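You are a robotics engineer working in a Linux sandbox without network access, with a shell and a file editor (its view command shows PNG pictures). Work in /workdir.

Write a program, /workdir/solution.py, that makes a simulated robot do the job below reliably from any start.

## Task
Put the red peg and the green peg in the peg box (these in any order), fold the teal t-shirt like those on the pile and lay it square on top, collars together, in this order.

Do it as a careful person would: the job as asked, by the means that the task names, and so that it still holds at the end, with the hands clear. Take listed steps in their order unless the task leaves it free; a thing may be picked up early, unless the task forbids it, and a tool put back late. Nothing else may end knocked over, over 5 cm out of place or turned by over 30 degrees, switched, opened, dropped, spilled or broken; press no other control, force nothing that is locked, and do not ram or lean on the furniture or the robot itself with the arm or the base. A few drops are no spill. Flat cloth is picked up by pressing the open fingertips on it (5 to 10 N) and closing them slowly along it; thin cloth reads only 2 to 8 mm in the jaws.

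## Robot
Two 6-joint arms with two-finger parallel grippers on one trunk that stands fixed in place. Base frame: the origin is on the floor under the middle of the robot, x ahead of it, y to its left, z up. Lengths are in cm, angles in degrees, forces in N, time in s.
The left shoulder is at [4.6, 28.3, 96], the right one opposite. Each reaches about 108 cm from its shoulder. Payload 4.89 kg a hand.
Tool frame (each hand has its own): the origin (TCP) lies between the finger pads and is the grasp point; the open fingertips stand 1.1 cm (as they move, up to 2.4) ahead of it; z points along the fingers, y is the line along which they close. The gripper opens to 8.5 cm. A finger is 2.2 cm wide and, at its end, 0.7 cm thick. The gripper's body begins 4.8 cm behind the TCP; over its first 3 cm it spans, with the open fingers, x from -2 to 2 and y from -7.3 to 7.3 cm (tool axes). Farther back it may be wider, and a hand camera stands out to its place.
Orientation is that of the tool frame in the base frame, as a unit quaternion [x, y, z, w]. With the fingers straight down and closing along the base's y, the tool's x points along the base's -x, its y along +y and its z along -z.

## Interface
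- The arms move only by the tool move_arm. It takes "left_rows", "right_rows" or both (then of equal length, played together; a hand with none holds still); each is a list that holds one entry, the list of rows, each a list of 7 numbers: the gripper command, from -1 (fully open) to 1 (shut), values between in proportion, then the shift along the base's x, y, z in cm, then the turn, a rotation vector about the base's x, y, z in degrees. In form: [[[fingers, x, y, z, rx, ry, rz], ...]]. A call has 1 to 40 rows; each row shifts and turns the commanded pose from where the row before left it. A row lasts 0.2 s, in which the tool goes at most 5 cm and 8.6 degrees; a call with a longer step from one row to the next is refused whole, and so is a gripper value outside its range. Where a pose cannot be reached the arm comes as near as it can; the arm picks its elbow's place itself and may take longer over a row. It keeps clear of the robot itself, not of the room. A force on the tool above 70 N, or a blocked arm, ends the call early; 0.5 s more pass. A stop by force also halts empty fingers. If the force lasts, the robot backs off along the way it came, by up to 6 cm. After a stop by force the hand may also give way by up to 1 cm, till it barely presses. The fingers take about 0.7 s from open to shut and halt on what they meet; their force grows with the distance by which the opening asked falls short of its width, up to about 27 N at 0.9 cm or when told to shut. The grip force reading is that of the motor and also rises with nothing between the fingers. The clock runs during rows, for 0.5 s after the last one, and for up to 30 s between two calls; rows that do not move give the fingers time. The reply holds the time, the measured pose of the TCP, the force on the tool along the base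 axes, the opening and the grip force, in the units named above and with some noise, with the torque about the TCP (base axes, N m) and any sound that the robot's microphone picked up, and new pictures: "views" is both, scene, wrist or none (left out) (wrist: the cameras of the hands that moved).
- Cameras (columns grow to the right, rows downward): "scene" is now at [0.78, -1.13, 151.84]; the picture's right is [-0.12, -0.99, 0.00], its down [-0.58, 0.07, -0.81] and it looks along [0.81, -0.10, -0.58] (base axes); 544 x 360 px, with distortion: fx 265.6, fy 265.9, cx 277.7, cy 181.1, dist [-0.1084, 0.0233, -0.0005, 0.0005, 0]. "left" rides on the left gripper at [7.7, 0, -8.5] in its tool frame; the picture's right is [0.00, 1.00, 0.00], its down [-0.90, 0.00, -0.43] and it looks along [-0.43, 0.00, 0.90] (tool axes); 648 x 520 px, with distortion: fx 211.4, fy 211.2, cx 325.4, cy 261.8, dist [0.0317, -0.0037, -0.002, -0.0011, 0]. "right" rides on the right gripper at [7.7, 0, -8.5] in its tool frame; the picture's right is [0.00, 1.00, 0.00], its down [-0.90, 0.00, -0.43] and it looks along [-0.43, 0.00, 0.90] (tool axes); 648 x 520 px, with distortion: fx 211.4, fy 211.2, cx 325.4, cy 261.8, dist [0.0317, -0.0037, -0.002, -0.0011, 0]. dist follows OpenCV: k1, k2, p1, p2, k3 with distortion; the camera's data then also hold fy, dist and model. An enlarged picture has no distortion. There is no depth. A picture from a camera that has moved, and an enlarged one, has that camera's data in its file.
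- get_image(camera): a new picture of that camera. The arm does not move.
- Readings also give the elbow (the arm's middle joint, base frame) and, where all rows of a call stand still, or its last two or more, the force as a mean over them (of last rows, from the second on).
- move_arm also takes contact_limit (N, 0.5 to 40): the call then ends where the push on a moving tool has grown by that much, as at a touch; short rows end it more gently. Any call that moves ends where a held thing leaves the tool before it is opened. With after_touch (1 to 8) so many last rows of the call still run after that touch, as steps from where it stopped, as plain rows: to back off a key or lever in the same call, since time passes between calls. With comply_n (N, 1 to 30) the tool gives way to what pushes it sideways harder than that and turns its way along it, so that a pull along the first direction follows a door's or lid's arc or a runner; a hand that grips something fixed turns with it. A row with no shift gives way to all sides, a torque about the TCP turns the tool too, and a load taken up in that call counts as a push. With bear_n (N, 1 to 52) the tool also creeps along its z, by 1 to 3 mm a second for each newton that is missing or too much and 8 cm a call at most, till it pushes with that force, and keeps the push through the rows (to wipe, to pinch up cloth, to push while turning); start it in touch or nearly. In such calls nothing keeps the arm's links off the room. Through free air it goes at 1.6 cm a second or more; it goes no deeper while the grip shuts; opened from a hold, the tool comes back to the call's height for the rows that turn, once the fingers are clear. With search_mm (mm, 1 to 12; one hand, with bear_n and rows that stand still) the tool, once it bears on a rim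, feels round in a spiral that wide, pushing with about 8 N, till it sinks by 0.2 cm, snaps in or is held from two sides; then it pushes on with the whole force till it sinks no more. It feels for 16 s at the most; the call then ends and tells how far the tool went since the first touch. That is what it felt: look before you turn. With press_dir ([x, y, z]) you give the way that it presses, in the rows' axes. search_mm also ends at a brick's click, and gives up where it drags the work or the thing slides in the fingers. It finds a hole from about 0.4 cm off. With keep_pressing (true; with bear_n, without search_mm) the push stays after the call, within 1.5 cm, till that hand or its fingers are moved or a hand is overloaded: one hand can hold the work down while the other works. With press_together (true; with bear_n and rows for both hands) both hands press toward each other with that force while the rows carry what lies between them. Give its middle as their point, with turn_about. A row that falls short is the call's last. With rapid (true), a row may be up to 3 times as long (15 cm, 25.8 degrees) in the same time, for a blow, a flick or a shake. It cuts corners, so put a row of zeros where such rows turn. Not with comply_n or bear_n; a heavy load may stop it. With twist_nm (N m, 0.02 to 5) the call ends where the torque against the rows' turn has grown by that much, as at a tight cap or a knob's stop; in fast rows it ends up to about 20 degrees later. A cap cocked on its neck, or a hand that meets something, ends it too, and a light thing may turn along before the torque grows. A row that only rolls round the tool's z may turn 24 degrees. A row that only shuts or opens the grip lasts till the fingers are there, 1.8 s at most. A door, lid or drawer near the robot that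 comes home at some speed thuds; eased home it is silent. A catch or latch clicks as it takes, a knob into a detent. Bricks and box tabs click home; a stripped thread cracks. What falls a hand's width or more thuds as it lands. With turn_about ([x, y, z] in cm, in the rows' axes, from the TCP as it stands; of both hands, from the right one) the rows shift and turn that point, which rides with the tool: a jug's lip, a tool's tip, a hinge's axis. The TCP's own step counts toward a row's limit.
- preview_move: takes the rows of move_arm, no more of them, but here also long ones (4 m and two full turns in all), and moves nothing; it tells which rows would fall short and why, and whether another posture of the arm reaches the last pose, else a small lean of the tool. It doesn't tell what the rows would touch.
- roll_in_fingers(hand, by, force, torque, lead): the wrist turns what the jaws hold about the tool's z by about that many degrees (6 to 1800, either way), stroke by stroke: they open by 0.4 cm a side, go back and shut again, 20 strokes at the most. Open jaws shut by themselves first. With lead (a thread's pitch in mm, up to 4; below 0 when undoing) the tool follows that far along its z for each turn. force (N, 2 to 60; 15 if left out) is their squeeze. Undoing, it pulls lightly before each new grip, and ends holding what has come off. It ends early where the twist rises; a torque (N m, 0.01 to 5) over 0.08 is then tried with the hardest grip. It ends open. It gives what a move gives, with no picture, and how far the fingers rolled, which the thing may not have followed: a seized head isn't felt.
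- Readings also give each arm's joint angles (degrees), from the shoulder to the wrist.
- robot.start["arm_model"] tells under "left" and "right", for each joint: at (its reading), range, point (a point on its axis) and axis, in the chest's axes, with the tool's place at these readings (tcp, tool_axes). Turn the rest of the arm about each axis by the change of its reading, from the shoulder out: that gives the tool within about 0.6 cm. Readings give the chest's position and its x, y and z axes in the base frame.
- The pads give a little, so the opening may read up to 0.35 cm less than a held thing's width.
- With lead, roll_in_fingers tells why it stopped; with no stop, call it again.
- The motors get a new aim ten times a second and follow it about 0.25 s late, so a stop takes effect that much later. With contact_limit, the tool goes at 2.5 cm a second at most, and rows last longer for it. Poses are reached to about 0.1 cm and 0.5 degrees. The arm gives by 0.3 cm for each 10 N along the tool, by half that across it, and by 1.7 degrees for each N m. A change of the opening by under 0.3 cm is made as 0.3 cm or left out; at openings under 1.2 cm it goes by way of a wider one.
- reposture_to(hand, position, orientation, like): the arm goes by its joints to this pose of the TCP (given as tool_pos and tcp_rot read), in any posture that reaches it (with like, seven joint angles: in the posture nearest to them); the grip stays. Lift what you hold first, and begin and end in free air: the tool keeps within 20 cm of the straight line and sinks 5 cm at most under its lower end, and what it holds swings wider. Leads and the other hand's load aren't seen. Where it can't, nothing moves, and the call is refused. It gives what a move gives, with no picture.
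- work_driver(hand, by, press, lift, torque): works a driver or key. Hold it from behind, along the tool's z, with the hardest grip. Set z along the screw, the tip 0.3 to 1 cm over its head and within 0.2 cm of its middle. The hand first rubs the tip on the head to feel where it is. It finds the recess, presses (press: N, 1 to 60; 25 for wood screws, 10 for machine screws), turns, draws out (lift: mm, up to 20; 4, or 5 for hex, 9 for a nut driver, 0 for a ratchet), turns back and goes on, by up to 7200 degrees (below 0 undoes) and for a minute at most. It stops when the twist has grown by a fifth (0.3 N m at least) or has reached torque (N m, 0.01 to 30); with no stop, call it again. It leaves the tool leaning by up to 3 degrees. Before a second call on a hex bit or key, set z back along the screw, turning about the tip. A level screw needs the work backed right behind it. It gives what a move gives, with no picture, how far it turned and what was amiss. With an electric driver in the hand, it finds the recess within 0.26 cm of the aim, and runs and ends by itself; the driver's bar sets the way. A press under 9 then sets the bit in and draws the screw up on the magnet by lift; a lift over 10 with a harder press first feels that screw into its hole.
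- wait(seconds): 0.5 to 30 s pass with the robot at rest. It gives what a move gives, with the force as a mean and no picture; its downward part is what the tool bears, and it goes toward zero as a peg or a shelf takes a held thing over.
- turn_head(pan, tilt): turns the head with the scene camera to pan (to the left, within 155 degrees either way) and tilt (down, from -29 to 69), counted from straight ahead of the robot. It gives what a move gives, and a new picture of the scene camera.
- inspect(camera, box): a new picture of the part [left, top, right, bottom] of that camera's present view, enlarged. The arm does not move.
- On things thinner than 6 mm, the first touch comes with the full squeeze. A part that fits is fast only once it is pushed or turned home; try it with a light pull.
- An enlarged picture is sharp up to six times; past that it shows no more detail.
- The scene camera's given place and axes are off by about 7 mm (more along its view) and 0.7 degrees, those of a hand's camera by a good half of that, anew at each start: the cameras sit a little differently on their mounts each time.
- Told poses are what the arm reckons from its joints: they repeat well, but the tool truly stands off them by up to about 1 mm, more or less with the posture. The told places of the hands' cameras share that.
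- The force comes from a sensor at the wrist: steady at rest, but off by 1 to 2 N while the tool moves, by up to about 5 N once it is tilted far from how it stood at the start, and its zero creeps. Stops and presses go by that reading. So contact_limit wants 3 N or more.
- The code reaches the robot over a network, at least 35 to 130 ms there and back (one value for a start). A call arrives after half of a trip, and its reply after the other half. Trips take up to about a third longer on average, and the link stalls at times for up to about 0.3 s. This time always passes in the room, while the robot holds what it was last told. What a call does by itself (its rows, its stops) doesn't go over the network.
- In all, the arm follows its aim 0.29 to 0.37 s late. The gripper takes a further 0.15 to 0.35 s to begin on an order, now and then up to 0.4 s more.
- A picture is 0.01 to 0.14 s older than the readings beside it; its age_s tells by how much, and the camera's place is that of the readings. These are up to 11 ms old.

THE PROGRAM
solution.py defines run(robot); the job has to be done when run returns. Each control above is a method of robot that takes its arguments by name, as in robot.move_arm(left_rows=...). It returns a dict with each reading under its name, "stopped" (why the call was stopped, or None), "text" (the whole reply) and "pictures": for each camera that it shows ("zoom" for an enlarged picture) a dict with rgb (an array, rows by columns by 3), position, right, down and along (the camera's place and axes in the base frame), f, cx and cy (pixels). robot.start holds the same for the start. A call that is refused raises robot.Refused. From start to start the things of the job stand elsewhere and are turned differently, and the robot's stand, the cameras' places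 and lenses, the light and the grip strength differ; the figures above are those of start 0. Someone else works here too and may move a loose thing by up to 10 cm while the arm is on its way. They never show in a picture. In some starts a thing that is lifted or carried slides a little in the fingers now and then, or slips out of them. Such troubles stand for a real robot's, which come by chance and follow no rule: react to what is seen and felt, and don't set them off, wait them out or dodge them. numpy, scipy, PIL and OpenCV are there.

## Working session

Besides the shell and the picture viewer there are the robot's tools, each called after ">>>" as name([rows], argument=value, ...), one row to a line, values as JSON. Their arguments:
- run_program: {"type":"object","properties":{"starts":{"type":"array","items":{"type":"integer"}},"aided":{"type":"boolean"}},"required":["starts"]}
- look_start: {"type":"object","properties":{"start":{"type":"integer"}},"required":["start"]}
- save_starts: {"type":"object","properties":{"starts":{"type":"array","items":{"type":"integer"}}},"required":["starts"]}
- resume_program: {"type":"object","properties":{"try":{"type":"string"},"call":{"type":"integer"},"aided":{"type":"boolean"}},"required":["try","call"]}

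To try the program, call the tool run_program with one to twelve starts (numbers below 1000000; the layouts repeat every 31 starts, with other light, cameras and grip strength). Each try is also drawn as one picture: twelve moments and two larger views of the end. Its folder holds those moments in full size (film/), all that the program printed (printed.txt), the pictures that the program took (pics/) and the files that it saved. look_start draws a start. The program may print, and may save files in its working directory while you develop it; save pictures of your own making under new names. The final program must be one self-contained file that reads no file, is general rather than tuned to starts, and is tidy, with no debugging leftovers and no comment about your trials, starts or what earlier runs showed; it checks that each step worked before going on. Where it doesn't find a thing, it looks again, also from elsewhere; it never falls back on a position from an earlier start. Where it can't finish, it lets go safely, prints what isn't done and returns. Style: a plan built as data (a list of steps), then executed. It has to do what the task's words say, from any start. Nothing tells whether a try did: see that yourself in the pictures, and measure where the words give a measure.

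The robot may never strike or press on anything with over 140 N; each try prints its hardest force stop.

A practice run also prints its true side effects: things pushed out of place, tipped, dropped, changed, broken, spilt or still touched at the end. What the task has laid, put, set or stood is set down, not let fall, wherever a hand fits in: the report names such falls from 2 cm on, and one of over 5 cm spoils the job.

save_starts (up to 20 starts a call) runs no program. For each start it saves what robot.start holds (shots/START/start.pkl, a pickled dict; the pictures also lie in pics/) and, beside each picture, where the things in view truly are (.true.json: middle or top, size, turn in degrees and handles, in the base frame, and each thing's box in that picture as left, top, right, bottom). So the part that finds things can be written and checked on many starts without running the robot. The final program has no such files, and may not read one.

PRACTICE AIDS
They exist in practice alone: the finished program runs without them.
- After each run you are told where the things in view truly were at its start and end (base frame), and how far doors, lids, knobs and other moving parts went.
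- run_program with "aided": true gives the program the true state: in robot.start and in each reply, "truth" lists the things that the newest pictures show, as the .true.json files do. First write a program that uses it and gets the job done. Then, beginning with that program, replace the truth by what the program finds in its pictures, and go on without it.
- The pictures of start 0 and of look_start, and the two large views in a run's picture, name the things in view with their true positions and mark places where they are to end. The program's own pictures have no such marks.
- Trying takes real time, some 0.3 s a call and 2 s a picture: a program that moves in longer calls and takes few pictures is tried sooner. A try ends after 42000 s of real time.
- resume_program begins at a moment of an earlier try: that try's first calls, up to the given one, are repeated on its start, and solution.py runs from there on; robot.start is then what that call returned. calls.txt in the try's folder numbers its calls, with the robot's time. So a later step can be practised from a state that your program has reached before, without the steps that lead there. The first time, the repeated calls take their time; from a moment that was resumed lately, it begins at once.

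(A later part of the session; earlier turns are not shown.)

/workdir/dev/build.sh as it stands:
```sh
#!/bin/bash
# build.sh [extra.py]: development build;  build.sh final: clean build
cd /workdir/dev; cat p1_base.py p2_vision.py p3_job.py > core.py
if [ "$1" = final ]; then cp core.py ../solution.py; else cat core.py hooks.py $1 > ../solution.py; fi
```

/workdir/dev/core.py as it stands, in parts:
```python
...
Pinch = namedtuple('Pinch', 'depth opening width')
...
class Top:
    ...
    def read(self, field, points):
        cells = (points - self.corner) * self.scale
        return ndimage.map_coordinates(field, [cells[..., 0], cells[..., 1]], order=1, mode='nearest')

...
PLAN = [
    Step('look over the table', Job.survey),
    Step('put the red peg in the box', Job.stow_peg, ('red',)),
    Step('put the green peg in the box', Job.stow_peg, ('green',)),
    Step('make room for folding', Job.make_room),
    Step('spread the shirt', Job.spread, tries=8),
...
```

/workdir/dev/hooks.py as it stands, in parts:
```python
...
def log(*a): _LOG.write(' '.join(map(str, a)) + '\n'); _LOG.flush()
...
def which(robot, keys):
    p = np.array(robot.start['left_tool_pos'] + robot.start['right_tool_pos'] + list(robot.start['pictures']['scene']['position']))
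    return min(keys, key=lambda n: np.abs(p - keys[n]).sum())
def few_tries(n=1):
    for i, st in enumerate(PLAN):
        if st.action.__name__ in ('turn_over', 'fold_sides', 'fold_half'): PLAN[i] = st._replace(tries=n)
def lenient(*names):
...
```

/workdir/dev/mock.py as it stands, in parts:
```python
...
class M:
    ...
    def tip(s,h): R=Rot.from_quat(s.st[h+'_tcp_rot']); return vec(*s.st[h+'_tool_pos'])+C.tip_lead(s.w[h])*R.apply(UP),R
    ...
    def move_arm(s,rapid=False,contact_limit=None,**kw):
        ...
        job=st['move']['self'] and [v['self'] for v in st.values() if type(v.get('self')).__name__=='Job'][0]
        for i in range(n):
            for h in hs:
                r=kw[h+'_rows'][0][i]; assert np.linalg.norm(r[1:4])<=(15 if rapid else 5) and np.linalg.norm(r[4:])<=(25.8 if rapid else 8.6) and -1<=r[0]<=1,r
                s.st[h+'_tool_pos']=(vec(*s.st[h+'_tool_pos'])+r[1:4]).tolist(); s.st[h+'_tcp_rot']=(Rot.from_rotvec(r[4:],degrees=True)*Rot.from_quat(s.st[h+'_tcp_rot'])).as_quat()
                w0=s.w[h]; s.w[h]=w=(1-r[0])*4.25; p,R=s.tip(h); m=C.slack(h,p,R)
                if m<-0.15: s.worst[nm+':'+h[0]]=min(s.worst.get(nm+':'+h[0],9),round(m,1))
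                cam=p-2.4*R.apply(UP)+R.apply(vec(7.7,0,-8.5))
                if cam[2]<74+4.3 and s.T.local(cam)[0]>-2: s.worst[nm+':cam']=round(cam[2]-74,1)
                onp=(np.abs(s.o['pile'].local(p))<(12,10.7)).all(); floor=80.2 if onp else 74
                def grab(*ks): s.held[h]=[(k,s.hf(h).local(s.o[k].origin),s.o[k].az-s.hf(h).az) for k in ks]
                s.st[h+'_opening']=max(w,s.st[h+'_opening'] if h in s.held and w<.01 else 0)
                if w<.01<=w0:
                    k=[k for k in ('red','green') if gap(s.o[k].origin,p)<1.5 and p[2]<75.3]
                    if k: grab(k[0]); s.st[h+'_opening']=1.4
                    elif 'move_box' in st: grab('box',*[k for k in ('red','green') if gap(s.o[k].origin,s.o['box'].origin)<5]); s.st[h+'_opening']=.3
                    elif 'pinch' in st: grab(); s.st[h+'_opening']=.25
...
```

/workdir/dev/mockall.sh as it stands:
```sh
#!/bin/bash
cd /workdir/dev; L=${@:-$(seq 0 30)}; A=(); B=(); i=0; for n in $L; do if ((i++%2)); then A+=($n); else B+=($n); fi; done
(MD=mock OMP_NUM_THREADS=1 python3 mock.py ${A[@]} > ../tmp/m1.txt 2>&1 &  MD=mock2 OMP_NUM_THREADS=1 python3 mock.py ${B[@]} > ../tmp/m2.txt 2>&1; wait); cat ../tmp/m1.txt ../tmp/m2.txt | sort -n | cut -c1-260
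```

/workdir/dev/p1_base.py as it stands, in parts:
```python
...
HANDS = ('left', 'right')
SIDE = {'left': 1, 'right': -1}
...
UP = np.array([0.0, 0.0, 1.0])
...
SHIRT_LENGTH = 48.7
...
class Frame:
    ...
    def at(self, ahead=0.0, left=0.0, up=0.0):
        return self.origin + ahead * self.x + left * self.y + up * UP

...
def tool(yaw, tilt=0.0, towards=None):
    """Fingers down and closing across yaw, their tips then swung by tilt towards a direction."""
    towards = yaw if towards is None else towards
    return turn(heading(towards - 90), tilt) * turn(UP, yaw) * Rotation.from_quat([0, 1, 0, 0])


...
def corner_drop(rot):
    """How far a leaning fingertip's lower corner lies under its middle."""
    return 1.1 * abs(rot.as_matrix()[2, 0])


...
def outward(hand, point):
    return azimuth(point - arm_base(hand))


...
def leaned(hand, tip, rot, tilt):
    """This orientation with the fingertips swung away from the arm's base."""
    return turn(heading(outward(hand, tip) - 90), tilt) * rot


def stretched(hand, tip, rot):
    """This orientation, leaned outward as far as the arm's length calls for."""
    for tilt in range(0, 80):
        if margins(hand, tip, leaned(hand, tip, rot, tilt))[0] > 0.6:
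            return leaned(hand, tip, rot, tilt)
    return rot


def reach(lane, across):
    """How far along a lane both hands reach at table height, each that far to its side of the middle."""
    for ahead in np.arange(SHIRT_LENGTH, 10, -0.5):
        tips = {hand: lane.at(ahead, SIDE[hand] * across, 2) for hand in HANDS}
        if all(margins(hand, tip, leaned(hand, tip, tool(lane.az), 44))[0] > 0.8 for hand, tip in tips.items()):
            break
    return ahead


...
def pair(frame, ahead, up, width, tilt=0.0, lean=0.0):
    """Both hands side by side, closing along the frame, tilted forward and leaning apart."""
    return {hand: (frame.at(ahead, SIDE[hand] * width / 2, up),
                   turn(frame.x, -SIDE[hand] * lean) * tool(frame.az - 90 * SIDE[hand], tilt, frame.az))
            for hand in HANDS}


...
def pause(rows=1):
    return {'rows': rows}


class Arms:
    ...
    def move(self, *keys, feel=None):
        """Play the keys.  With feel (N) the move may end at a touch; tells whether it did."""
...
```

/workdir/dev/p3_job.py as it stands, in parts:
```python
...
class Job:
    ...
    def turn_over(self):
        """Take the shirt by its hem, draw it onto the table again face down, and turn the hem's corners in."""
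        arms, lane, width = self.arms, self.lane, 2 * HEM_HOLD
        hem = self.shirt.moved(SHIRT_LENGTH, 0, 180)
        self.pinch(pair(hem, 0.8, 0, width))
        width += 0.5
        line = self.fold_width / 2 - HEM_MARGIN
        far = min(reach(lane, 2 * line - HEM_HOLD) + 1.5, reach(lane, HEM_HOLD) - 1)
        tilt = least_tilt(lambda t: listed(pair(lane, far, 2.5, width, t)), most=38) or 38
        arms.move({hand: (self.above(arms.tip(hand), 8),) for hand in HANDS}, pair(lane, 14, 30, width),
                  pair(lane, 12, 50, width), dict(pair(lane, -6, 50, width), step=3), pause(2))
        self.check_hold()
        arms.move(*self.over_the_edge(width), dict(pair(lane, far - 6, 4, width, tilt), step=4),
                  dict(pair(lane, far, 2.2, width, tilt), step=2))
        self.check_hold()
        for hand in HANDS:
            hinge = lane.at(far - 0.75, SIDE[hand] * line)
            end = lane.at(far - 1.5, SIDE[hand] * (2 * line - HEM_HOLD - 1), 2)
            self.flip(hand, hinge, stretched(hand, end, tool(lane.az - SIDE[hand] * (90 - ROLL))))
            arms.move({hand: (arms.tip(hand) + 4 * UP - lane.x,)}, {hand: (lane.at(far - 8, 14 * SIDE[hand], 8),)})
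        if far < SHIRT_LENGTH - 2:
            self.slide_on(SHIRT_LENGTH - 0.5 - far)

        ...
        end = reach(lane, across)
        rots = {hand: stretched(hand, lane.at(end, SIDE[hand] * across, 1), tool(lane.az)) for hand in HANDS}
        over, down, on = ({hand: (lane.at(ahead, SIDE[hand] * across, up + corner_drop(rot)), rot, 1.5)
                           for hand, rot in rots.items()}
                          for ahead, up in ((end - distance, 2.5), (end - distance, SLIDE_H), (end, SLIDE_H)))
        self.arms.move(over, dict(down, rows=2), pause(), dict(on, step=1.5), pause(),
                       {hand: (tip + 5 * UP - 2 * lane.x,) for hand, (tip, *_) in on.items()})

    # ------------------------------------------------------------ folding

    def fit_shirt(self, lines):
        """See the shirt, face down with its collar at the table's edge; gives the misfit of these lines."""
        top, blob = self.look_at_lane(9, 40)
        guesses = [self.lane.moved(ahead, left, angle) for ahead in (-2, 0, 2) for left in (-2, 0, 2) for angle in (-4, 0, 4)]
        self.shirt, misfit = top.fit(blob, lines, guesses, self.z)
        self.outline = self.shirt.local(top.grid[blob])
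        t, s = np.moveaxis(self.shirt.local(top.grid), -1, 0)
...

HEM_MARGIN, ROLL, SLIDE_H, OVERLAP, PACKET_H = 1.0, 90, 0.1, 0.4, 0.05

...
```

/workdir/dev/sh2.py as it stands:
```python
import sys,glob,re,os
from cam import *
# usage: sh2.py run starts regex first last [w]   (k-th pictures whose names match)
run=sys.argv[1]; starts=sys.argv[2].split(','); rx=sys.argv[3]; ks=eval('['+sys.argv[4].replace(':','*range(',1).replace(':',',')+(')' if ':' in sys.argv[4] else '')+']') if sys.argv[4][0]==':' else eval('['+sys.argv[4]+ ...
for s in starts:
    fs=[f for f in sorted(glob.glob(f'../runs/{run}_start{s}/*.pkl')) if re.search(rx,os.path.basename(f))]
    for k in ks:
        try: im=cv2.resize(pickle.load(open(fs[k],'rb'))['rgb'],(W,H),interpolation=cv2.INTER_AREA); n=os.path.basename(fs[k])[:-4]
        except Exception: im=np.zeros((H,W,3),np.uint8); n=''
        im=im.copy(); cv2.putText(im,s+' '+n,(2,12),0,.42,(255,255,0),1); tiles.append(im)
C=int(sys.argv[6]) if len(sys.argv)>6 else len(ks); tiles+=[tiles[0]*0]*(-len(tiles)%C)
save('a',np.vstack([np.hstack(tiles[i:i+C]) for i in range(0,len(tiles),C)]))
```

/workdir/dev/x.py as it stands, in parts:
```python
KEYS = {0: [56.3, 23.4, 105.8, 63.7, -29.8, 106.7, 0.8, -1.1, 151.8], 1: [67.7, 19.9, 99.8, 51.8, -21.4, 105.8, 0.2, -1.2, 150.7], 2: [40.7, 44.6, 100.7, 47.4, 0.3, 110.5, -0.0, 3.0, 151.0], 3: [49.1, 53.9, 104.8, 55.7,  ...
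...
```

```bash
cd /workdir/dev; python3 - <<'E'
p=open('p1_base.py').read()
p=p.replace("def reach(lane, across):","def reach(lane, across, tilt=44):").replace("leaned(hand, tip, tool(lane.az), 44)","leaned(hand, tip, tool(lane.az), tilt)")
open('p1_base.py','w').write(p)
p=open('p3_job.py').read()
a=p.index("            arms.move({hand: (arms.tip(hand) + 4 * UP - lane.x,)}"); b=p.index("    # ------------------------------------------------------------ folding")
p=p[:a]+'''            arms.move({hand: (arms.tip(hand) + 4 * UP - lane.x,)}, {hand: pair(lane, far - 8, 9, 24, 25)[hand], 'step': 10})
        if far < SHIRT_LENGTH - 2:
            self.slide_on(SHIRT_LENGTH - 0.5 - far)

    def slide_on(self, distance):
        """Press on the turned-in corners, cameras uppermost, and slide the shirt on till its collar lies on the table."""
        lane, across = self.lane, 8.0
        end = min(reach(lane, across, SLIDE_TILT), SHIRT_LENGTH - 3)
        ends = {hand: lane.at(end, SIDE[hand] * across, 1) for hand in HANDS}
        rots = {hand: stretched(hand, tip, tool(outward(hand, tip) - 155 * SIDE[hand])) for hand, tip in ends.items()}

        def key(ahead, up):
            return {hand: (lane.at(ahead, SIDE[hand] * across, up + corner_drop(rot)), rot, 0) for hand, rot in rots.items()}

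        self.arms.move(dict(key(end - distance - 1, 6), step=10), pause())
        self.arms.move(key(end - distance, 2.2), dict(key(end - distance, SLIDE_H), rows=2), pause(),
                       dict(key(end, SLIDE_H), step=1.5), pause())
        self.arms.move(key(end - 2, 5), dict(pair(lane, end - 12, 14, 30, 20), step=10))

'''+p[b:]
p=p.replace("HEM_MARGIN, ROLL, SLIDE_H, OVERLAP, PACKET_H = 1.0, 90, 0.1, 0.4, 0.05","HEM_MARGIN, ROLL, SLIDE_H, SLIDE_TILT, OVERLAP, PACKET_H = 1.0, 90, 0.0, 54, 0.4, 0.05")
open('p3_job.py','w').write(p)
m=open('mock.py').read()
m=m.replace("cam[2]<74+4.3","cam[2]<74+3.9")
open('mock.py','w').write(m)
E
./build.sh x.py; ./mockall.sh 0 2 3 4 5 8 9 11 19 16; sed -n '/STEP turn it/,/STEP push/p' ../tmp/mock/log.txt | cut -c1-200
```

```text
0 t281 c110 F([67.5,3.7],-0) 36.70 (2 Done.| {} [0.0, 0.5]
2 t228 c88 F([57.7,15.0],0) 41.20 (2 Done.| {} [0.0, 1.1]
3 t230 c88 F([62.6,11.1],0) 38.20 (2 Done.| {} [0.0, 1.1]
4 t218 c83 F([57.7,-5.5],-0) 45.70 ( Done.| {} [0.0, 0.6]
5 t274 c110 F([62.5,-0.3],0) 43.20 (2 Done.| {} [0.0, 0.5]
8 t211 c80 F([57.6,7.4],-0) 45.20 (2 Done.| {} [0.0, 0.7]
9 t232 c88 F([67.5,4.2],0) 36.70 (24 Done.| {} [0.0, 0.5]
11 t266 c99 F([62.6,-4.0],0) 41.70 (2 Done.| {} [0.0, 0.2]
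16 t234 c91 F([57.6,9.2],0) 44.20 (24 Done.| {} [0.0, 0.8]
19 t267 c102 F([62.6,-6.0],0) 40.70 (2 Done.| {} [0.0, 0.3]
STEP turn it face down call 74
76 turn_over.pinch n8 t110.7 r6 l[60.4,20.7,76.4] F[0.0,0.0,0.0] o0.25 r[61.0,-10.1,76.4] F[0.0,0.0,0.0] o0.25  
77 turn_over n21 t115.6 r6 l[51.6,24.9,126.4] F[0.0,0.0,0.0] o0.25 r[51.6,-6.4,126.4] F[0.0,0.0,0.0] o0.25  
78 ZOOM
79 turn_over n24 t121.3 r6 l[102.4,24.9,78.1] F[0.0,0.0,0.0] o0.25 r[102.4,-6.4,78.1] F[0.0,0.0,0.0] o0.25  
80 ZOOM
81 turn_over.flip n21 t126.4 r6 l[101.3,11.8,77.6] F[0.0,0.0,0.0] o3.50  
82 ZOOM
83 turn_over n7 t128.7 r6 l[94.9,21.2,85.0] F[0.0,0.0,0.0] o3.50  
84 ZOOM
85 turn_over.flip n22 t134.0 r6 r[100.6,6.1,77.4] F[0.0,0.0,0.0] o3.50  
86 ZOOM
87 turn_over n7 t136.3 r6 r[94.9,-2.8,85.0] F[0.0,0.0,0.0] o3.50  
88 ZOOM
89 turn_over.slide_on n7 t138.6 r6 l[99.5,17.4,82.6] F[0.0,0.0,0.0] o0.00 r[98.9,0.6,82.5] F[0.0,0.0,0.0] o0.00  
90 ZOOM
91 turn_over.slide_on n7 t140.9 r6 l[102.5,17.4,76.6] F[0.0,0.0,0.0] o0.00 r[101.9,0.6,76.5] F[0.0,0.0,0.0] o0.00  
92 ZOOM
93 turn_over.slide_on n8 t143.4 r6 l[90.5,24.2,90.3] F[0.0,0.0,0.0] o0.00 r[90.5,-5.8,90.3] F[0.0,0.0,0.0] o0.00  
94 ZOOM
STEP fold its sides in call 94
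96 PIC 096_fit_shirt left t0.0
   fit (F([57.7,9.6],1),0.13)
   fold_in (1,17.50,18.66)
98 fold_in.pinch n8 t150.5 r7 l[74.9,27.8,76.4] F[0.0,0.0,0.0] o0.25  
99 fold_in.flip n13 t153.8 r7 l[75.2,11.2,77.4] F[0.0,0.0,0.0] o3.50  
100 ZOOM
   fold_in (-1,17.50,18.38)
102 fold_in.pinch n8 t159.2 r7 r[75.6,-7.6,76.4] F[0.0,0.0,0.0] o0.25  
103 fold_in.flip n13 t162.5 r7 r[75.3,8.4,77.4] F[0.0,0.0,0.0] o3.50  
104 ZOOM
106 PIC 106_fit_shirt left t0.0
   fit (F([57.7,9.7],1),0.17)
STEP fold it in half call 106
108 fold_half.pinch n8 t170.6 r7 l[60.8,18.3,76.7] F[0.0,0.0,0.0] o0.25 r[61.1,1.2,76.7] F[0.0,0.0,0.0] o0.25  
109 fold_half n11 t173.5 r7 l[52.5,18.6,94.3] F[0.0,0.0,0.0] o0.25 r[52.8,0.6,94.3] F[0.0,0.0,0.0] o0.25  
110 ZOOM
111 PIC 111_lying_cloth left t0.0
112 fold_half.lay_collar n11 t176.8 r7 l[80.7,19.1,78.8] F[0.0,0.0,0.0] o0.25 r[81.0,1.1,78.8] F[0.0,0.0,0.0] o0.25  
113 ZOOM
114 fold_half.lay_collar n7 t179.1 r7 l[84.2,19.1,78.3] F[0.0,0.0,0.0] o4.00 r[84.5,1.3,78.3] F[0.0,0.0,0.0] o4.00  
115 ZOOM
117 PIC 117_measure_packet left t0.0
   fit (F([74.8,9.7],1),0.44)
   packet (R([74.8,10.0],1,24.1x20.8),0.23)
STEP bring the pile within reach call 117
119 PIC 119_track_pile right t0.0
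   fit (F([79.5,-30.6],10),0.28)
   track R([79.5,-30.6],10,23.5x21.8) 
121 slide_pile.touch n13 t189.5 r8 r[79.5,-30.6,81.5] F[0.0,0.0,0.0] o8.00 touch 
   touch 80.20
122 fetch_pile.slide_pile n16 t193.4 r8 r[67.6,-15.1,80.8] F[0.0,0.0,0.0] o8.00  
124 PIC 124_track_pile right t0.0
   fit (F([67.3,-15.1],0),0.27)
   track R([67.3,-15.1],0,23.5x21.8) 
STEP lay the shirt on the pile call 124
126 stack.pinch n8 t200.1 r8 l[84.6,18.2,76.6] F[0.0,0.0,0.0] o0.25 r[84.8,2.1,76.6] F[0.0,0.0,0.0] o0.25  
127 stack n8 t202.4 r8 l[72.6,18.4,93.2] F[0.0,0.0,0.0] o0.25 r[72.8,1.6,93.2] F[0.0,0.0,0.0] o0.25  
128 ZOOM
129 PIC 129_lying_cloth left t0.0
130 stack n29 t209.3 r8 l[74.5,-6.7,84.7] F[0.0,0.0,0.0] o0.25 r[74.5,-23.5,84.7] F[0.0,0.0,0.0] o0.25  
131 ZOOM
132 stack n7 t211.6 r8 l[78.0,-6.8,84.9] F[0.0,0.0,0.0] o4.00 r[78.0,-23.4,84.9] F[0.0,0.0,0.0] o4.00  
133 ZOOM
135 PIC 135_measure_packet right t0.0
   fit (F([67.6,-14.8],-0),0.39)
   packet (R([67.5,-15.1],-0,24.2x21.0),0.00)
STEP push the pile back call 135
```

```bash
cd /workdir/dev; cat > v1.py <<'E'
def setup(robot):
    global ROLL, PACKET_PINCH
    n = which(robot, KEYS); few_tries(1); lenient('fold_sides', 'measure_packet')
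    for i, st in enumerate(PLAN):
        if st.action.__name__ in ('spread', 'stack'): PLAN[i] = st._replace(tries=2)
    ROLL = 45 if n in (2, 5) else 90
    PACKET_PINCH = Pinch(*{3: (6.5, 6, 15), 5: (6.5, 7.5, 15), 11: (4.4, 5, 15)}.get(n, (5.2, 6, 15))); log('start', n, ROLL, PACKET_PINCH)
E
cat k.py v1.py > x.py; ./build.sh x.py; ./mockall.sh 2 5
```

```text
2 t225 c88 F([57.7,15.0],0) 41.20 (2 Done.| {} [0.0, 1.1]
5 t271 c110 F([62.5,-0.3],0) 43.20 (2 Done.| {} [0.0, 0.5]
```

>>> run_program(starts=[0,2,3,4,5,11], aided=true)

```text
start 0: the program ran to its end; ended at 249 s after 133 calls; force stops 0; side effects: none; picture: runs/014_start0/film.png
truly, at the start (base frame, cm): red peg middle [80.5, 1.0, 74.8], turned -10.0 degrees; eid pegs top [92.2, 24.4, 74.4], turned -69.0 degrees; green peg middle [86.1, -34.1, 74.8], turned -9.0 degrees; teal t-shirt middle [91.5, -13.8, 76.6], its own corners (two of the hem, then the upper outer ends) [[86.0, -16.1, 74.6], [88.5, -11.5, 74.2], [92.4, -17.2, 74.1], [91.3, 0.8, 74.7]], the middle of its top edge [95.4, -10.0, 74.2], 20% lying open
truly, at the end (base frame, cm): red peg middle [90.9, 27.2, 75.2], turned 20.0 degrees; eid pegs top [92.0, 24.7, 74.4], turned -69.0 degrees; green peg middle [92.7, 23.5, 75.2], turned -159.0 degrees; teal t-shirt middle [92.2, 5.3, 75.0], its own corners (two of the hem, then the upper outer ends) [[112.5, 8.4, 77.1], [115.4, 0.8, 77.4], [83.9, 3.4, 74.5], [78.7, 13.2, 75.6]], the middle of its top edge [69.7, 5.9, 74.2], 52% lying open
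fold its sides in: a hand has no cloth
Not done: fold its sides in; fold it in half; bring the pile within reach; lay the shirt on the pile

start 2: the program ran to its end; ended at 276 s after 157 calls; force stops 0; side effects: none; picture: runs/014_start2/film.png
truly, at the start (base frame, cm): red peg middle [73.5, 55.1, 74.8], turned 8.0 degrees; eid pegs top [88.4, 53.6, 74.4], turned -105.0 degrees; green peg middle [80.1, 4.3, 74.8], turned -38.0 degrees; teal t-shirt middle [81.5, 26.2, 76.6], its own corners (two of the hem, then the upper outer ends) [[76.0, 23.9, 74.6], [78.6, 28.5, 74.2], [82.4, 22.8, 74.1], [81.4, 40.8, 74.7]], the middle of its top edge [85.5, 30.0, 74.2], 20% lying open
truly, at the end (base frame, cm): red peg middle [88.8, 55.4, 75.2], turned -14.0 degrees; eid pegs top [88.4, 53.6, 74.4], turned -105.0 degrees; green peg middle [87.8, 51.7, 75.2], turned -15.0 degrees; teal t-shirt middle [82.9, -14.2, 81.4], its own corners (two of the hem, then the upper outer ends) [[93.1, -3.6, 80.5], [91.1, -23.0, 81.0], [82.9, -18.9, 81.7], [81.5, -6.0, 80.8]], the middle of its top edge [93.9, -12.8, 80.4], 28% lying open
(ignored) measure_packet the fold is not square
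(ignored) measure_packet the fold is not square
lay the shirt on the pile: the shirt is not square on the pile
(ignored) measure_packet the fold is not square
lay the shirt on the pile: the shirt is not square on the pile
Not done: lay the shirt on the pile

start 3: the program ran to its end; ended at 360 s after 240 calls; force stops 0; side effects: none; picture: runs/014_start3/film.png
truly, at the start (base frame, cm): red peg middle [76.7, 51.2, 74.8], turned 30.0 degrees; eid pegs top [91.2, 53.6, 74.4], turned -58.0 degrees; green peg middle [82.0, 1.0, 74.8], turned -13.0 degrees; teal t-shirt middle [86.5, 21.2, 76.6], its own corners (two of the hem, then the upper outer ends) [[81.0, 18.9, 74.6], [83.5, 23.5, 74.2], [87.4, 17.8, 74.1], [86.4, 35.8, 74.7]], the middle of its top edge [90.5, 25.0, 74.2], 20% lying open; folded t-shirt middle [86.8, -16.3, 79.2], turned -114.0 degrees
truly, at the end (base frame, cm): eid pegs top [91.2, 53.6, 74.4], turned -58.0 degrees; teal t-shirt middle [77.9, 11.5, 75.5], its own corners (two of the hem, then the upper outer ends) [[93.8, 13.2, 74.2], [86.8, 13.7, 74.2], [71.2, -4.7, 74.1], [79.7, 23.0, 74.5]], the middle of its top edge [84.9, 5.7, 75.0], 33% lying open
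put the green peg in the box: the green peg does not get into the box
(ignored) fold_sides the shirt does not lie flat
(ignored) measure_packet the fold is not square
(ignored) measure_packet the fold is not square
lay the shirt on the pile: the hands missed a layer
(ignored) measure_packet the fold is not square
lay the shirt on the pile: the hands missed a layer
Not done: lay the shirt on the pile

start 4: the program ran to its end; ended at 185 s after 100 calls; force stops 0; side effects: none; picture: runs/014_start4/film.png
truly, at the start (base frame, cm): red peg middle [73.6, 16.5, 74.8], turned 45.0 degrees; eid pegs top [85.4, 28.5, 74.4], turned -108.0 degrees; green peg middle [71.9, -25.4, 74.8], turned -42.0 degrees; teal t-shirt middle [81.5, -3.8, 76.6], its own corners (two of the hem, then the upper outer ends) [[76.0, -6.1, 74.6], [78.5, -1.5, 74.2], [82.4, -7.2, 74.1], [81.3, 10.8, 74.7]], the middle of its top edge [85.4, 0.0, 74.2], 20% lying open; folded t-shirt middle [78.7, -43.7, 79.2], turned -87.0 degrees; folded t-shirt middle [80.0, -43.5, 77.1], turned -86.0 degrees; folded t-shirt middle [79.3, -43.2, 75.0], turned -89.0 degrees; peg box middle [85.4, 28.5, 75.7], turned -108.0 degrees
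truly, at the end (base frame, cm): red peg middle [85.7, 30.3, 75.2], turned -18.0 degrees; eid pegs top [85.4, 28.5, 74.4], turned -108.0 degrees; green peg middle [84.0, 26.4, 75.2], turned -18.0 degrees; teal t-shirt middle [80.7, -7.4, 75.0], its own corners (two of the hem, then the upper outer ends) [[104.1, -4.9, 76.8], [100.1, -7.9, 76.5], [67.2, -16.4, 74.8], [69.3, -4.8, 77.2]], the middle of its top edge [59.4, -6.4, 74.2], 49% lying open; folded t-shirt middle [78.7, -43.7, 79.2], turned -87.0 degrees
fold it in half: a hand has no cloth
Not done: fold it in half; bring the pile within reach; lay the shirt on the pile

start 5: the program ran to its end; ended at 206 s after 119 calls; force stops 0; side effects: none; picture: runs/014_start5/film.png
truly, at the start (base frame, cm): red peg middle [84.4, 8.5, 74.8], turned 2.0 degrees; eid pegs top [82.0, 28.3, 74.4], turned -119.0 degrees; green peg middle [83.5, -24.6, 74.8], turned -19.0 degrees; teal t-shirt middle [86.5, -8.8, 76.6], its own corners (two of the hem, then the upper outer ends) [[81.0, -11.1, 74.6], [83.5, -6.5, 74.2], [87.4, -12.2, 74.1], [86.3, 5.8, 74.7]], the middle of its top edge [90.4, -5.0, 74.2], 20% lying open; peg box middle [82.0, 28.3, 75.7], turned -119.0 degrees; folded t-shirt middle [94.3, -47.8, 79.2], turned -67.0 degrees; folded t-shirt middle [95.3, -47.7, 77.1], turned -66.0 degrees
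truly, at the end (base frame, cm): red peg middle [82.8, 29.8, 75.2], turned -28.0 degrees; eid pegs top [82.2, 28.2, 74.4], turned -119.0 degrees; green peg middle [81.2, 26.2, 75.2], turned 150.0 degrees; teal t-shirt middle [93.8, -3.2, 74.7], its own corners (two of the hem, then the upper outer ends) [[81.1, -6.1, 74.6], [102.6, -21.4, 74.2], [76.6, -21.0, 74.8], [103.2, 20.2, 75.0]], the middle of its top edge [80.3, 7.5, 74.2], 57% lying open
spread the shirt: the shirt does not lie flat
spread the shirt: the shirt does not lie flat
Not done: spread the shirt; turn it face down; fold its sides in; fold it in half; bring the pile within reach; lay the shirt on the pile

start 11: the program ran to its end; ended at 287 s after 158 calls; force stops 0; side effects: none; picture: runs/014_start11/film.png
truly, at the start (base frame, cm): red peg middle [76.5, -8.1, 74.8], turned -7.0 degrees; eid pegs top [89.5, -0.8, 74.4], turned -83.0 degrees; green peg middle [73.0, -45.0, 74.8], turned -34.0 degrees; teal t-shirt middle [86.5, -28.8, 76.6], its own corners (two of the hem, then the upper outer ends) [[81.0, -31.1, 74.6], [83.5, -26.4, 74.2], [87.4, -32.2, 74.1], [86.3, -14.2, 74.7]], the middle of its top edge [90.4, -25.0, 74.2], 20% lying open
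truly, at the end (base frame, cm): red peg middle [89.5, 0.1, 75.2], turned 6.0 degrees; eid pegs top [90.1, -1.2, 74.5], turned -84.0 degrees; green peg middle [89.7, -3.9, 75.3], turned 5.0 degrees; teal t-shirt middle [78.2, -10.6, 75.6], its own corners (two of the hem, then the upper outer ends) [[88.1, -11.6, 77.0], [88.3, -18.4, 77.1], [76.9, -9.1, 74.4], [79.7, 2.3, 74.1]], the middle of its top edge [87.9, -15.1, 76.8], 26% lying open
lay the shirt on the pile: a hand has no cloth
lay the shirt on the pile: a hand has no cloth
Not done: lay the shirt on the pile
```

```bash
cd /workdir/dev; rm -f ../tmp/a.png; python3 tv2.py 014 0,2,3,4,5,11 'find_hem|fit_shirt|measure_packet' 0,1,2,3,4 -6 54 -30 30 5
```

```text
(no output)
```

View /workdir/tmp/a.png

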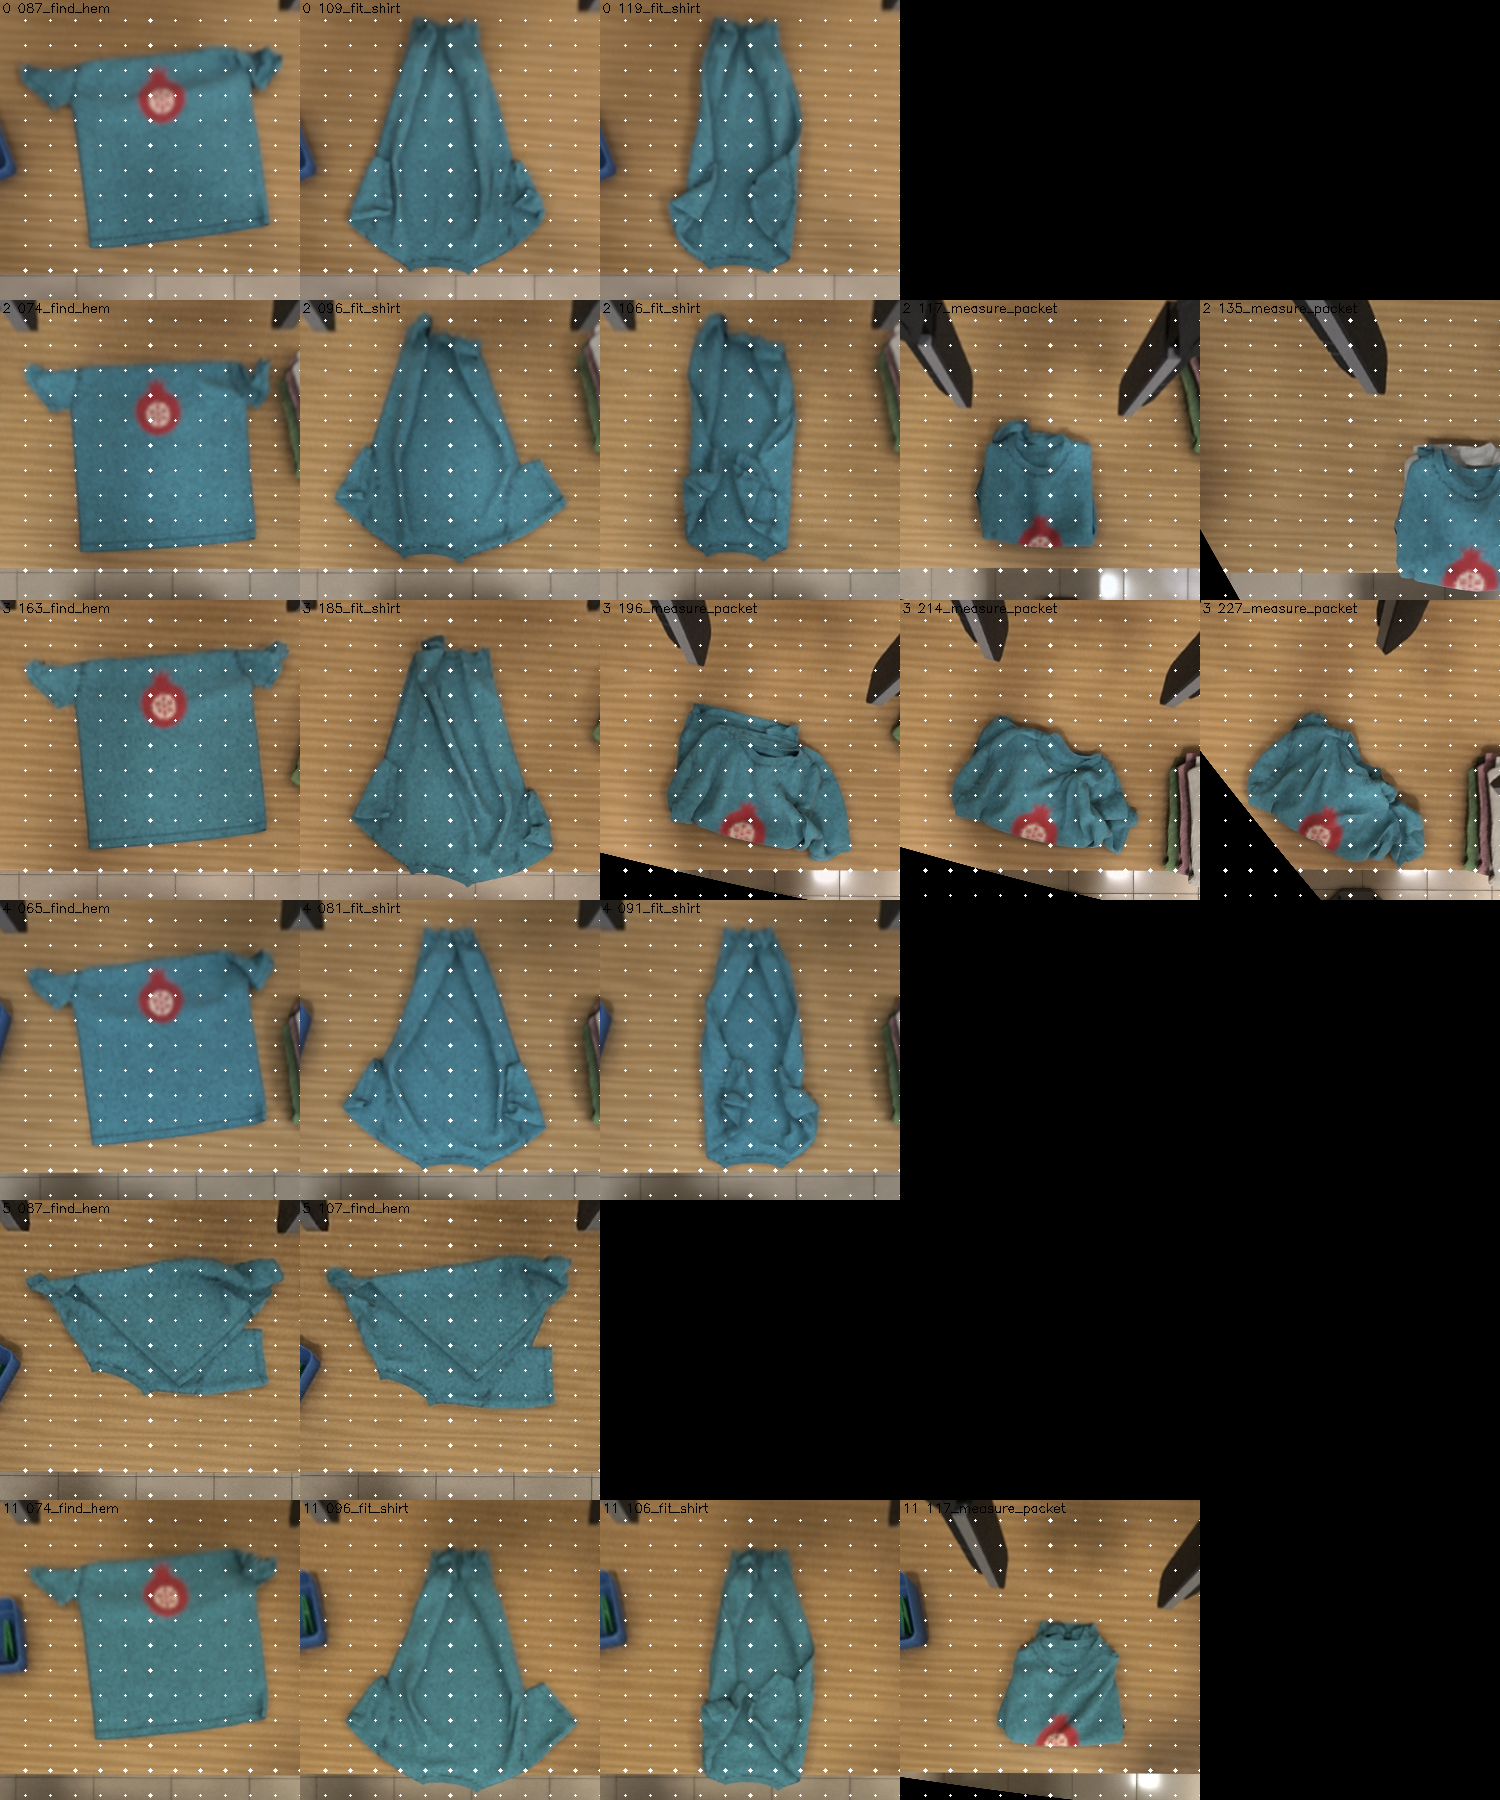

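```bash
cd /workdir/dev; rm -f ../tmp/a.png; python3 sh2.py 014 4,2,0 'z_(turn_over|flip|slide)' 1,2,4,6,7 380; for s in 4 2; do sed -n '/STEP turn it/,/STEP push/p' ../runs/014_start$s/log.txt | grep -v PIC | cut -c1-170; done
```

```text
STEP turn it face down call 65
67 turn_over.pinch n8 t108.8 r1044 l[63.8,3.5,76.7] F[1.0,0.0,3.0] o0.16 r[67.8,-27.0,76.7] F[0.0,-0.0,2.0] o0.16  
68 turn_over n21 t113.7 r1125 l[51.7,9.2,126.4] F[0.0,-0.0,-0.0] o0.16 r[51.9,-22.1,126.5] F[0.0,0.0,-0.0] o0.16  
69 ZOOM [[51.7,11.0,124.7],[51.0,-23.4,124.6],[49.6,-26.1,85.9],[50.3,13.5,84.7]] [52.5,-6.6,76.3] 125.2
70 turn_over n24 t119.4 r1225 l[103.6,9.4,78.3] F[0.0,-0.0,-0.0] o0.16 r[103.6,-21.8,78.3] F[-3.0,1.0,-1.0] o0.16  
71 ZOOM [[104.6,11.2,76.8],[103.8,-23.3,76.4],[67.7,-19.3,75.7],[66.6,13.2,76.3]] [58.1,-6.3,74.2] 77.3
72 turn_over.flip n22 t124.6 r1342 l[101.7,-3.7,77.6] F[0.0,-0.0,-0.0] o3.48  
73 ZOOM [[101.6,-5.7,76.0],[103.7,-23.3,76.4],[68.0,-19.1,75.7],[70.9,12.2,76.3]] [59.0,-5.6,74.2] 77.9
74 turn_over n7 t126.9 r1386 l[96.0,5.9,85.2] F[0.0,-0.0,-1.0] o3.48  
75 ZOOM [[104.9,-6.6,76.8],[103.7,-23.3,76.4],[68.0,-19.1,75.7],[70.8,12.2,76.3]] [59.0,-5.6,74.2] 77.3
76 turn_over.flip n22 t132.2 r1501 r[102.3,-8.3,77.8] F[-1.0,0.0,-0.0] o3.48  
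77 ZOOM [[105.1,-4.4,76.8],[101.9,-7.8,76.1],[69.5,-18.1,75.7],[70.7,12.1,76.3]] [59.6,-6.3,74.3] 77.0
78 turn_over n7 t134.5 r1529 r[96.0,-18.3,85.1] F[-1.0,1.0,-0.0] o3.48  
79 ZOOM [[105.2,-4.5,76.7],[101.4,-8.0,77.0],[69.5,-18.1,75.7],[70.7,12.1,76.3]] [59.6,-6.3,74.3] 77.8
STEP fold its sides in call 79
   fit (F([58.3,-6.5],-1),0.74)
   fold_in (1,17.50,18.34)
83 fold_in.pinch n8 t149.0 r1775 l[76.1,10.8,76.8] F[1.0,0.0,5.0] o0.40  
84 fold_in.flip n13 t152.4 r1840 l[75.7,-5.7,77.3] F[-0.0,1.0,0.0] o3.52  
85 ZOOM [[105.1,-4.7,76.7],[101.3,-8.1,77.1],[69.5,-18.1,75.7],[71.2,-4.3,77.8]] [59.8,-6.3,74.2] 77.9
   fold_in (-1,17.50,14.93)
87 fold_in.pinch n8 t159.2 r1973 r[75.6,-20.9,76.8] F[0.0,0.0,3.0] o0.44  
88 fold_in.flip n9 t161.8 r2038 r[75.5,-11.3,77.4] F[0.0,-0.0,0.0] o3.52  
89 ZOOM [[105.1,-4.8,76.8],[101.0,-7.8,76.6],[69.1,-14.0,75.5],[70.4,-4.5,77.5]] [59.9,-6.6,74.2] 78.4
   fit (F([58.4,-8.0],5),0.80)
STEP fold it in half call 91
93 fold_half.pinch n8 t175.2 r2242 l[60.9,0.8,76.9] F[1.0,0.0,3.0] o0.00 r[62.3,-16.2,76.8] F[1.0,1.0,1.0] o0.28  
PRINT fold it in half: a hand has no cloth
94 let_go n5 t176.9 r2273 r[63.8,-15.6,84.5] F[-0.0,2.0,-0.0] o0.28  
95 ZOOM [[104.1,-4.9,76.8],[100.1,-7.9,76.5],[67.7,-16.3,79.2],[69.0,-4.7,77.6]] [61.1,-7.1,78.0] 83.6
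96 let_go n2 t179.8 r2326 r[63.9,-15.7,79.5] F[0.0,0.0,2.0] o0.28  
97 ZOOM [[104.1,-4.9,76.8],[100.1,-7.9,76.5],[67.1,-16.3,74.9],[68.9,-5.0,77.2]] [61.1,-7.2,75.5] 78.6
98 let_go n3 t181.9 r2364 l[60.9,0.8,76.7] F[-1.0,1.0,4.0] o4.52 r[63.9,-15.7,79.2] F[0.0,0.0,0.0] o4.56  
99 ZOOM [[104.1,-4.9,76.8],[100.1,-7.9,76.5],[67.2,-16.4,74.8],[69.4,-4.7,77.3]] [61.5,-6.3,74.2] 78.2
STEP push the pile back call 99
STEP turn it face down call 74
76 turn_over.pinch n8 t122.2 r1132 l[62.4,24.7,76.7] F[1.0,0.0,5.0] o0.40 r[64.6,-6.0,76.7] F[0.0,0.0,3.0] o0.20  
77 turn_over n20 t127.0 r1228 l[52.3,28.7,126.3] F[0.0,-0.0,0.0] o0.40 r[52.3,-2.5,126.4] F[0.0,1.0,-0.0] o0.20  
78 ZOOM [[51.6,31.0,124.3],[51.6,-3.9,124.6],[49.5,-6.8,86.2],[51.4,32.6,85.3]] [54.1,13.1,77.9] 125.8
79 turn_over n24 t132.7 r1345 l[100.1,28.8,78.3] F[1.0,-1.0,2.0] o0.40 r[100.1,-2.6,78.3] F[-1.0,1.0,-1.0] o0.20  
80 ZOOM [[100.7,31.1,76.1],[100.6,-4.0,76.4],[66.0,-12.0,74.7],[65.8,31.6,75.9]] [57.3,14.4,74.2] 77.8
81 turn_over.flip n16 t136.8 r1453 l[99.4,15.5,77.7] F[1.0,0.0,2.0] o3.48  
82 ZOOM [[98.4,17.8,77.1],[100.6,-4.0,76.4],[66.1,-12.0,74.8],[69.1,30.7,75.9]] [58.0,15.0,74.3] 77.9
83 turn_over n4 t138.5 r1493 l[92.6,25.1,85.0] F[1.0,0.0,1.0] o3.48  
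84 ZOOM [[97.3,18.1,76.3],[100.6,-3.9,76.4],[66.1,-12.0,74.8],[69.0,30.7,75.9]] [58.0,15.0,74.3] 78.7
85 turn_over.flip n17 t142.8 r1606 r[98.4,9.8,77.7] F[-1.0,-1.0,2.0] o3.52  
86 ZOOM [[96.6,19.8,76.2],[97.4,11.0,75.0],[69.7,-10.6,74.7],[68.9,30.7,75.9]] [58.2,14.8,74.6] 78.8
87 turn_over n5 t144.9 r1659 r[92.6,1.1,84.9] F[-0.0,0.0,-1.0] o3.48  
88 ZOOM [[96.7,19.8,76.3],[96.6,8.7,76.1],[69.7,-10.6,74.7],[68.9,30.7,75.9]] [58.2,14.8,74.6] 78.7
89 turn_over.slide_on n7 t147.2 r1674 l[96.3,21.2,82.6] F[0.0,0.0,2.0] o0.00 r[95.4,4.3,82.5] F[-1.0,0.0,-1.0] o0.00  
90 ZOOM [[96.7,19.8,76.3],[96.6,8.7,76.1],[69.7,-10.6,74.7],[68.9,30.7,75.9]] [58.2,14.8,74.6] 78.7
91 turn_over.slide_on n9 t149.9 r1739 l[102.1,21.3,77.1] F[-0.0,0.0,4.0] o0.00 r[101.5,4.6,78.0] F[-1.0,1.0,-1.0] o0.00  
92 ZOOM [[101.7,19.9,74.8],[98.9,7.8,76.1],[70.4,-10.0,74.7],[72.2,31.5,75.9]] [61.0,16.6,74.2] 78.9
93 turn_over.slide_on n8 t152.5 r1784 l[90.4,28.1,90.0] F[1.0,-0.0,2.0] o0.00 r[90.0,-2.1,88.6] F[-0.0,1.0,-0.0] o0.00  
94 ZOOM [[101.3,20.2,75.6],[98.9,7.8,76.1],[70.4,-10.0,74.7],[72.2,31.5,75.9]] [61.0,16.6,74.2] 79.1
STEP fold its sides in call 94
   fit (F([60.4,16.0],-4),0.75)
   fold_in (1,17.50,17.10)
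98 fold_in.pinch n8 t165.3 r2005 l[79.0,31.0,76.9] F[-0.0,-1.0,9.0] o0.72  
99 fold_in.flip n12 t168.5 r2074 l[77.9,17.8,77.2] F[0.0,1.0,0.0] o3.48  
100 ZOOM [[101.2,22.6,75.2],[98.9,7.8,76.1],[70.4,-10.0,74.7],[72.7,21.6,77.5]] [61.1,16.6,74.2] 78.9
   fold_in (-1,17.50,21.71)
102 fold_in.pinch n8 t175.8 r2173 r[76.1,-6.1,76.7] F[0.0,0.0,3.0] o0.33  
103 fold_in.flip n15 t179.8 r2249 r[77.6,16.8,77.5] F[-0.0,0.0,-0.0] o3.52  
104 ZOOM [[101.2,22.6,75.2],[98.2,7.2,76.1],[75.1,10.9,75.9],[72.6,22.5,77.5]] [61.4,15.9,74.2] 78.9
   fit (F([60.5,15.9],-3),0.59)
STEP fold it in half call 106
108 fold_half.pinch n8 t196.0 r2494 l[64.2,24.4,77.1] F[0.0,0.0,8.0] o0.23 r[63.3,7.2,77.0] F[1.0,1.0,4.0] o0.44  
109 fold_half n11 t199.0 r2553 l[53.7,25.2,94.1] F[0.0,0.0,0.0] o0.20 r[52.9,7.4,94.2] F[0.0,1.0,-1.0] o0.44  
110 ZOOM [[80.7,22.8,75.1],[78.0,7.2,76.0],[58.8,9.8,82.9],[58.5,23.1,85.3]] [51.7,15.5,93.0] 94.3
112 fold_half.lay_collar n10 t202.0 r2616 l[79.0,24.0,78.8] F[-1.0,0.0,1.0] o0.20 r[78.1,6.0,78.9] F[-1.0,0.0,1.0] o0.44  
113 ZOOM [[80.7,22.9,75.1],[78.5,6.9,75.0],[74.1,11.9,74.4],[69.8,22.5,75.5]] [76.6,14.2,77.6] 78.9
114 fold_half.lay_collar n7 t204.3 r2662 l[82.5,23.7,78.3] F[-1.0,0.0,0.0] o4.00 r[81.6,5.9,78.4] F[-1.0,0.0,0.0] o4.04  
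115 ZOOM [[83.6,23.2,75.8],[78.9,7.2,75.1],[74.5,12.0,74.5],[70.5,22.8,75.4]] [78.0,14.5,77.8] 78.7
   fit (F([75.2,15.7],1),0.84)
   packet (R([74.9,15.7],1,20.6x21.9),2.31)
PRINT (ignored) measure_packet the fold is not square
STEP bring the pile within reach call 117
   fit (F([92.5,-25.3],10),0.57)
   track R([92.5,-25.3],10,23.5x21.7) err [-0.5,-1.0] 1 tilt 0 z 79.2
121 slide_pile.touch n12 t214.4 r2724 r[92.5,-25.3,81.4] F[-0.0,-0.0,0.0] o8.03 stopped in row 8 (right hand): the force on the tool changed by as much as was asked; the 
   touch 80.09
122 fetch_pile.slide_pile n21 t219.4 r2756 r[68.5,-10.0,81.0] F[4.0,-2.0,6.0] o8.12  
   fit (F([68.9,-10.0],-3),0.46)
   track R([68.9,-10.0],-3,23.5x21.7) err [-0.6,-0.5] -2 tilt 0 z 79.2
STEP lay the shirt on the pile call 124
126 stack.pinch n8 t227.3 r2865 l[82.8,24.0,77.2] F[-3.0,-0.0,11.0] o0.75 r[83.0,7.8,77.5] F[-3.0,0.0,12.0] o0.33  
127 stack n7 t229.5 r2913 l[70.8,24.1,89.2] F[-1.0,0.0,0.0] o0.64 r[71.1,7.3,89.0] F[0.0,1.0,-1.0] o0.29  
128 ZOOM [[70.9,25.3,88.5],[71.4,6.7,83.3],[73.9,10.7,77.8],[71.0,22.8,78.0]] [71.6,15.3,88.9] 90.9
130 stack n26 t235.9 r3046 l[74.9,-2.0,84.7] F[-1.0,-0.0,1.0] o0.64 r[73.9,-18.7,84.7] F[-1.0,1.0,0.0] o0.29  
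131 ZOOM [[75.1,-0.8,83.9],[72.0,-19.9,81.2],[65.1,-15.1,81.7],[66.2,-2.9,80.8]] [75.0,-10.7,84.5] 86.5
132 stack n7 t238.2 r3096 l[78.3,-2.2,84.8] F[-1.0,1.0,1.0] o4.04 r[77.4,-18.8,84.8] F[-0.0,0.0,-0.0] o4.00  
133 ZOOM [[79.5,-2.1,82.2],[71.7,-20.2,81.1],[64.9,-15.1,81.7],[66.2,-2.9,80.7]] [76.6,-10.4,80.4] 84.5
   fit (F([68.7,-10.8],-4),0.92)
   packet (R([67.5,-10.5],-4,18.4x21.9),2.43)
PRINT (ignored) measure_packet the fold is not square
PRINT lay the shirt on the pile: the shirt is not square on the pile
136 let_go n3 t242.4 r3126 l[45.1,52.0,107.1] F[0.0,0.0,-0.0] o4.52 r[71.3,-10.1,108.1] F[-0.0,0.0,-0.0] o4.52  
137 ZOOM [[79.4,-2.0,82.3],[71.6,-20.2,81.1],[64.9,-15.1,81.7],[66.2,-2.9,80.8]] [76.6,-10.4,80.4] 84.5
STEP lay the shirt on the pile call 137
139 stack.pinch n8 t248.8 r3253 l[75.1,-2.9,83.3] F[-3.0,-2.0,11.0] o0.72 r[73.9,-18.9,83.3] F[-3.0,1.0,9.0] o0.85  
140 stack n7 t251.0 r3321 l[63.0,-1.8,93.0] F[-0.0,-0.0,0.0] o0.64 r[62.0,-18.5,93.2] F[-0.0,1.0,-0.0] o0.75  
141 ZOOM [[64.3,0.1,89.9],[62.0,-19.8,89.8],[63.9,-15.5,83.6],[65.1,-2.9,82.7]] [63.7,-10.1,91.6] 93.8
143 stack n19 t255.8 r3439 l[73.8,-1.9,84.7] F[-2.0,-1.0,1.0] o0.64 r[72.8,-18.6,84.6] F[-1.0,1.0,0.0] o0.75  
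144 ZOOM [[75.1,0.0,81.8],[72.7,-19.9,81.2],[65.4,-14.3,81.7],[66.0,-1.3,80.8]] [74.5,-10.1,83.1] 85.5
145 stack n7 t258.1 r3491 l[77.3,-2.0,84.7] F[-1.0,0.0,0.0] o4.08 r[76.2,-18.8,84.7] F[-0.0,0.0,-0.0] o4.04  
146 ZOOM [[77.8,-0.8,80.4],[72.8,-19.6,81.0],[65.3,-14.2,81.7],[66.0,-1.3,80.8]] [77.1,-10.0,80.4] 84.5
   fit (F([67.1,-11.3],12),0.98)
   packet (R([67.3,-10.7],12,18.8x22.8),3.35)
PRINT (ignored) measure_packet the fold is not square
PRINT lay the shirt on the pile: the shirt is not square on the pile
149 let_go n3 t262.4 r3528 l[45.0,51.9,107.2] F[0.0,0.0,-0.0] o4.52 r[71.3,-10.1,108.2] F[-0.0,0.0,-0.0] o4.52  
150 ZOOM [[77.8,-0.8,80.5],[72.8,-19.6,81.1],[65.3,-14.2,81.7],[66.0,-1.3,80.8]] [77.1,-10.0,80.4] 84.3
STEP push the pile back call 150
```

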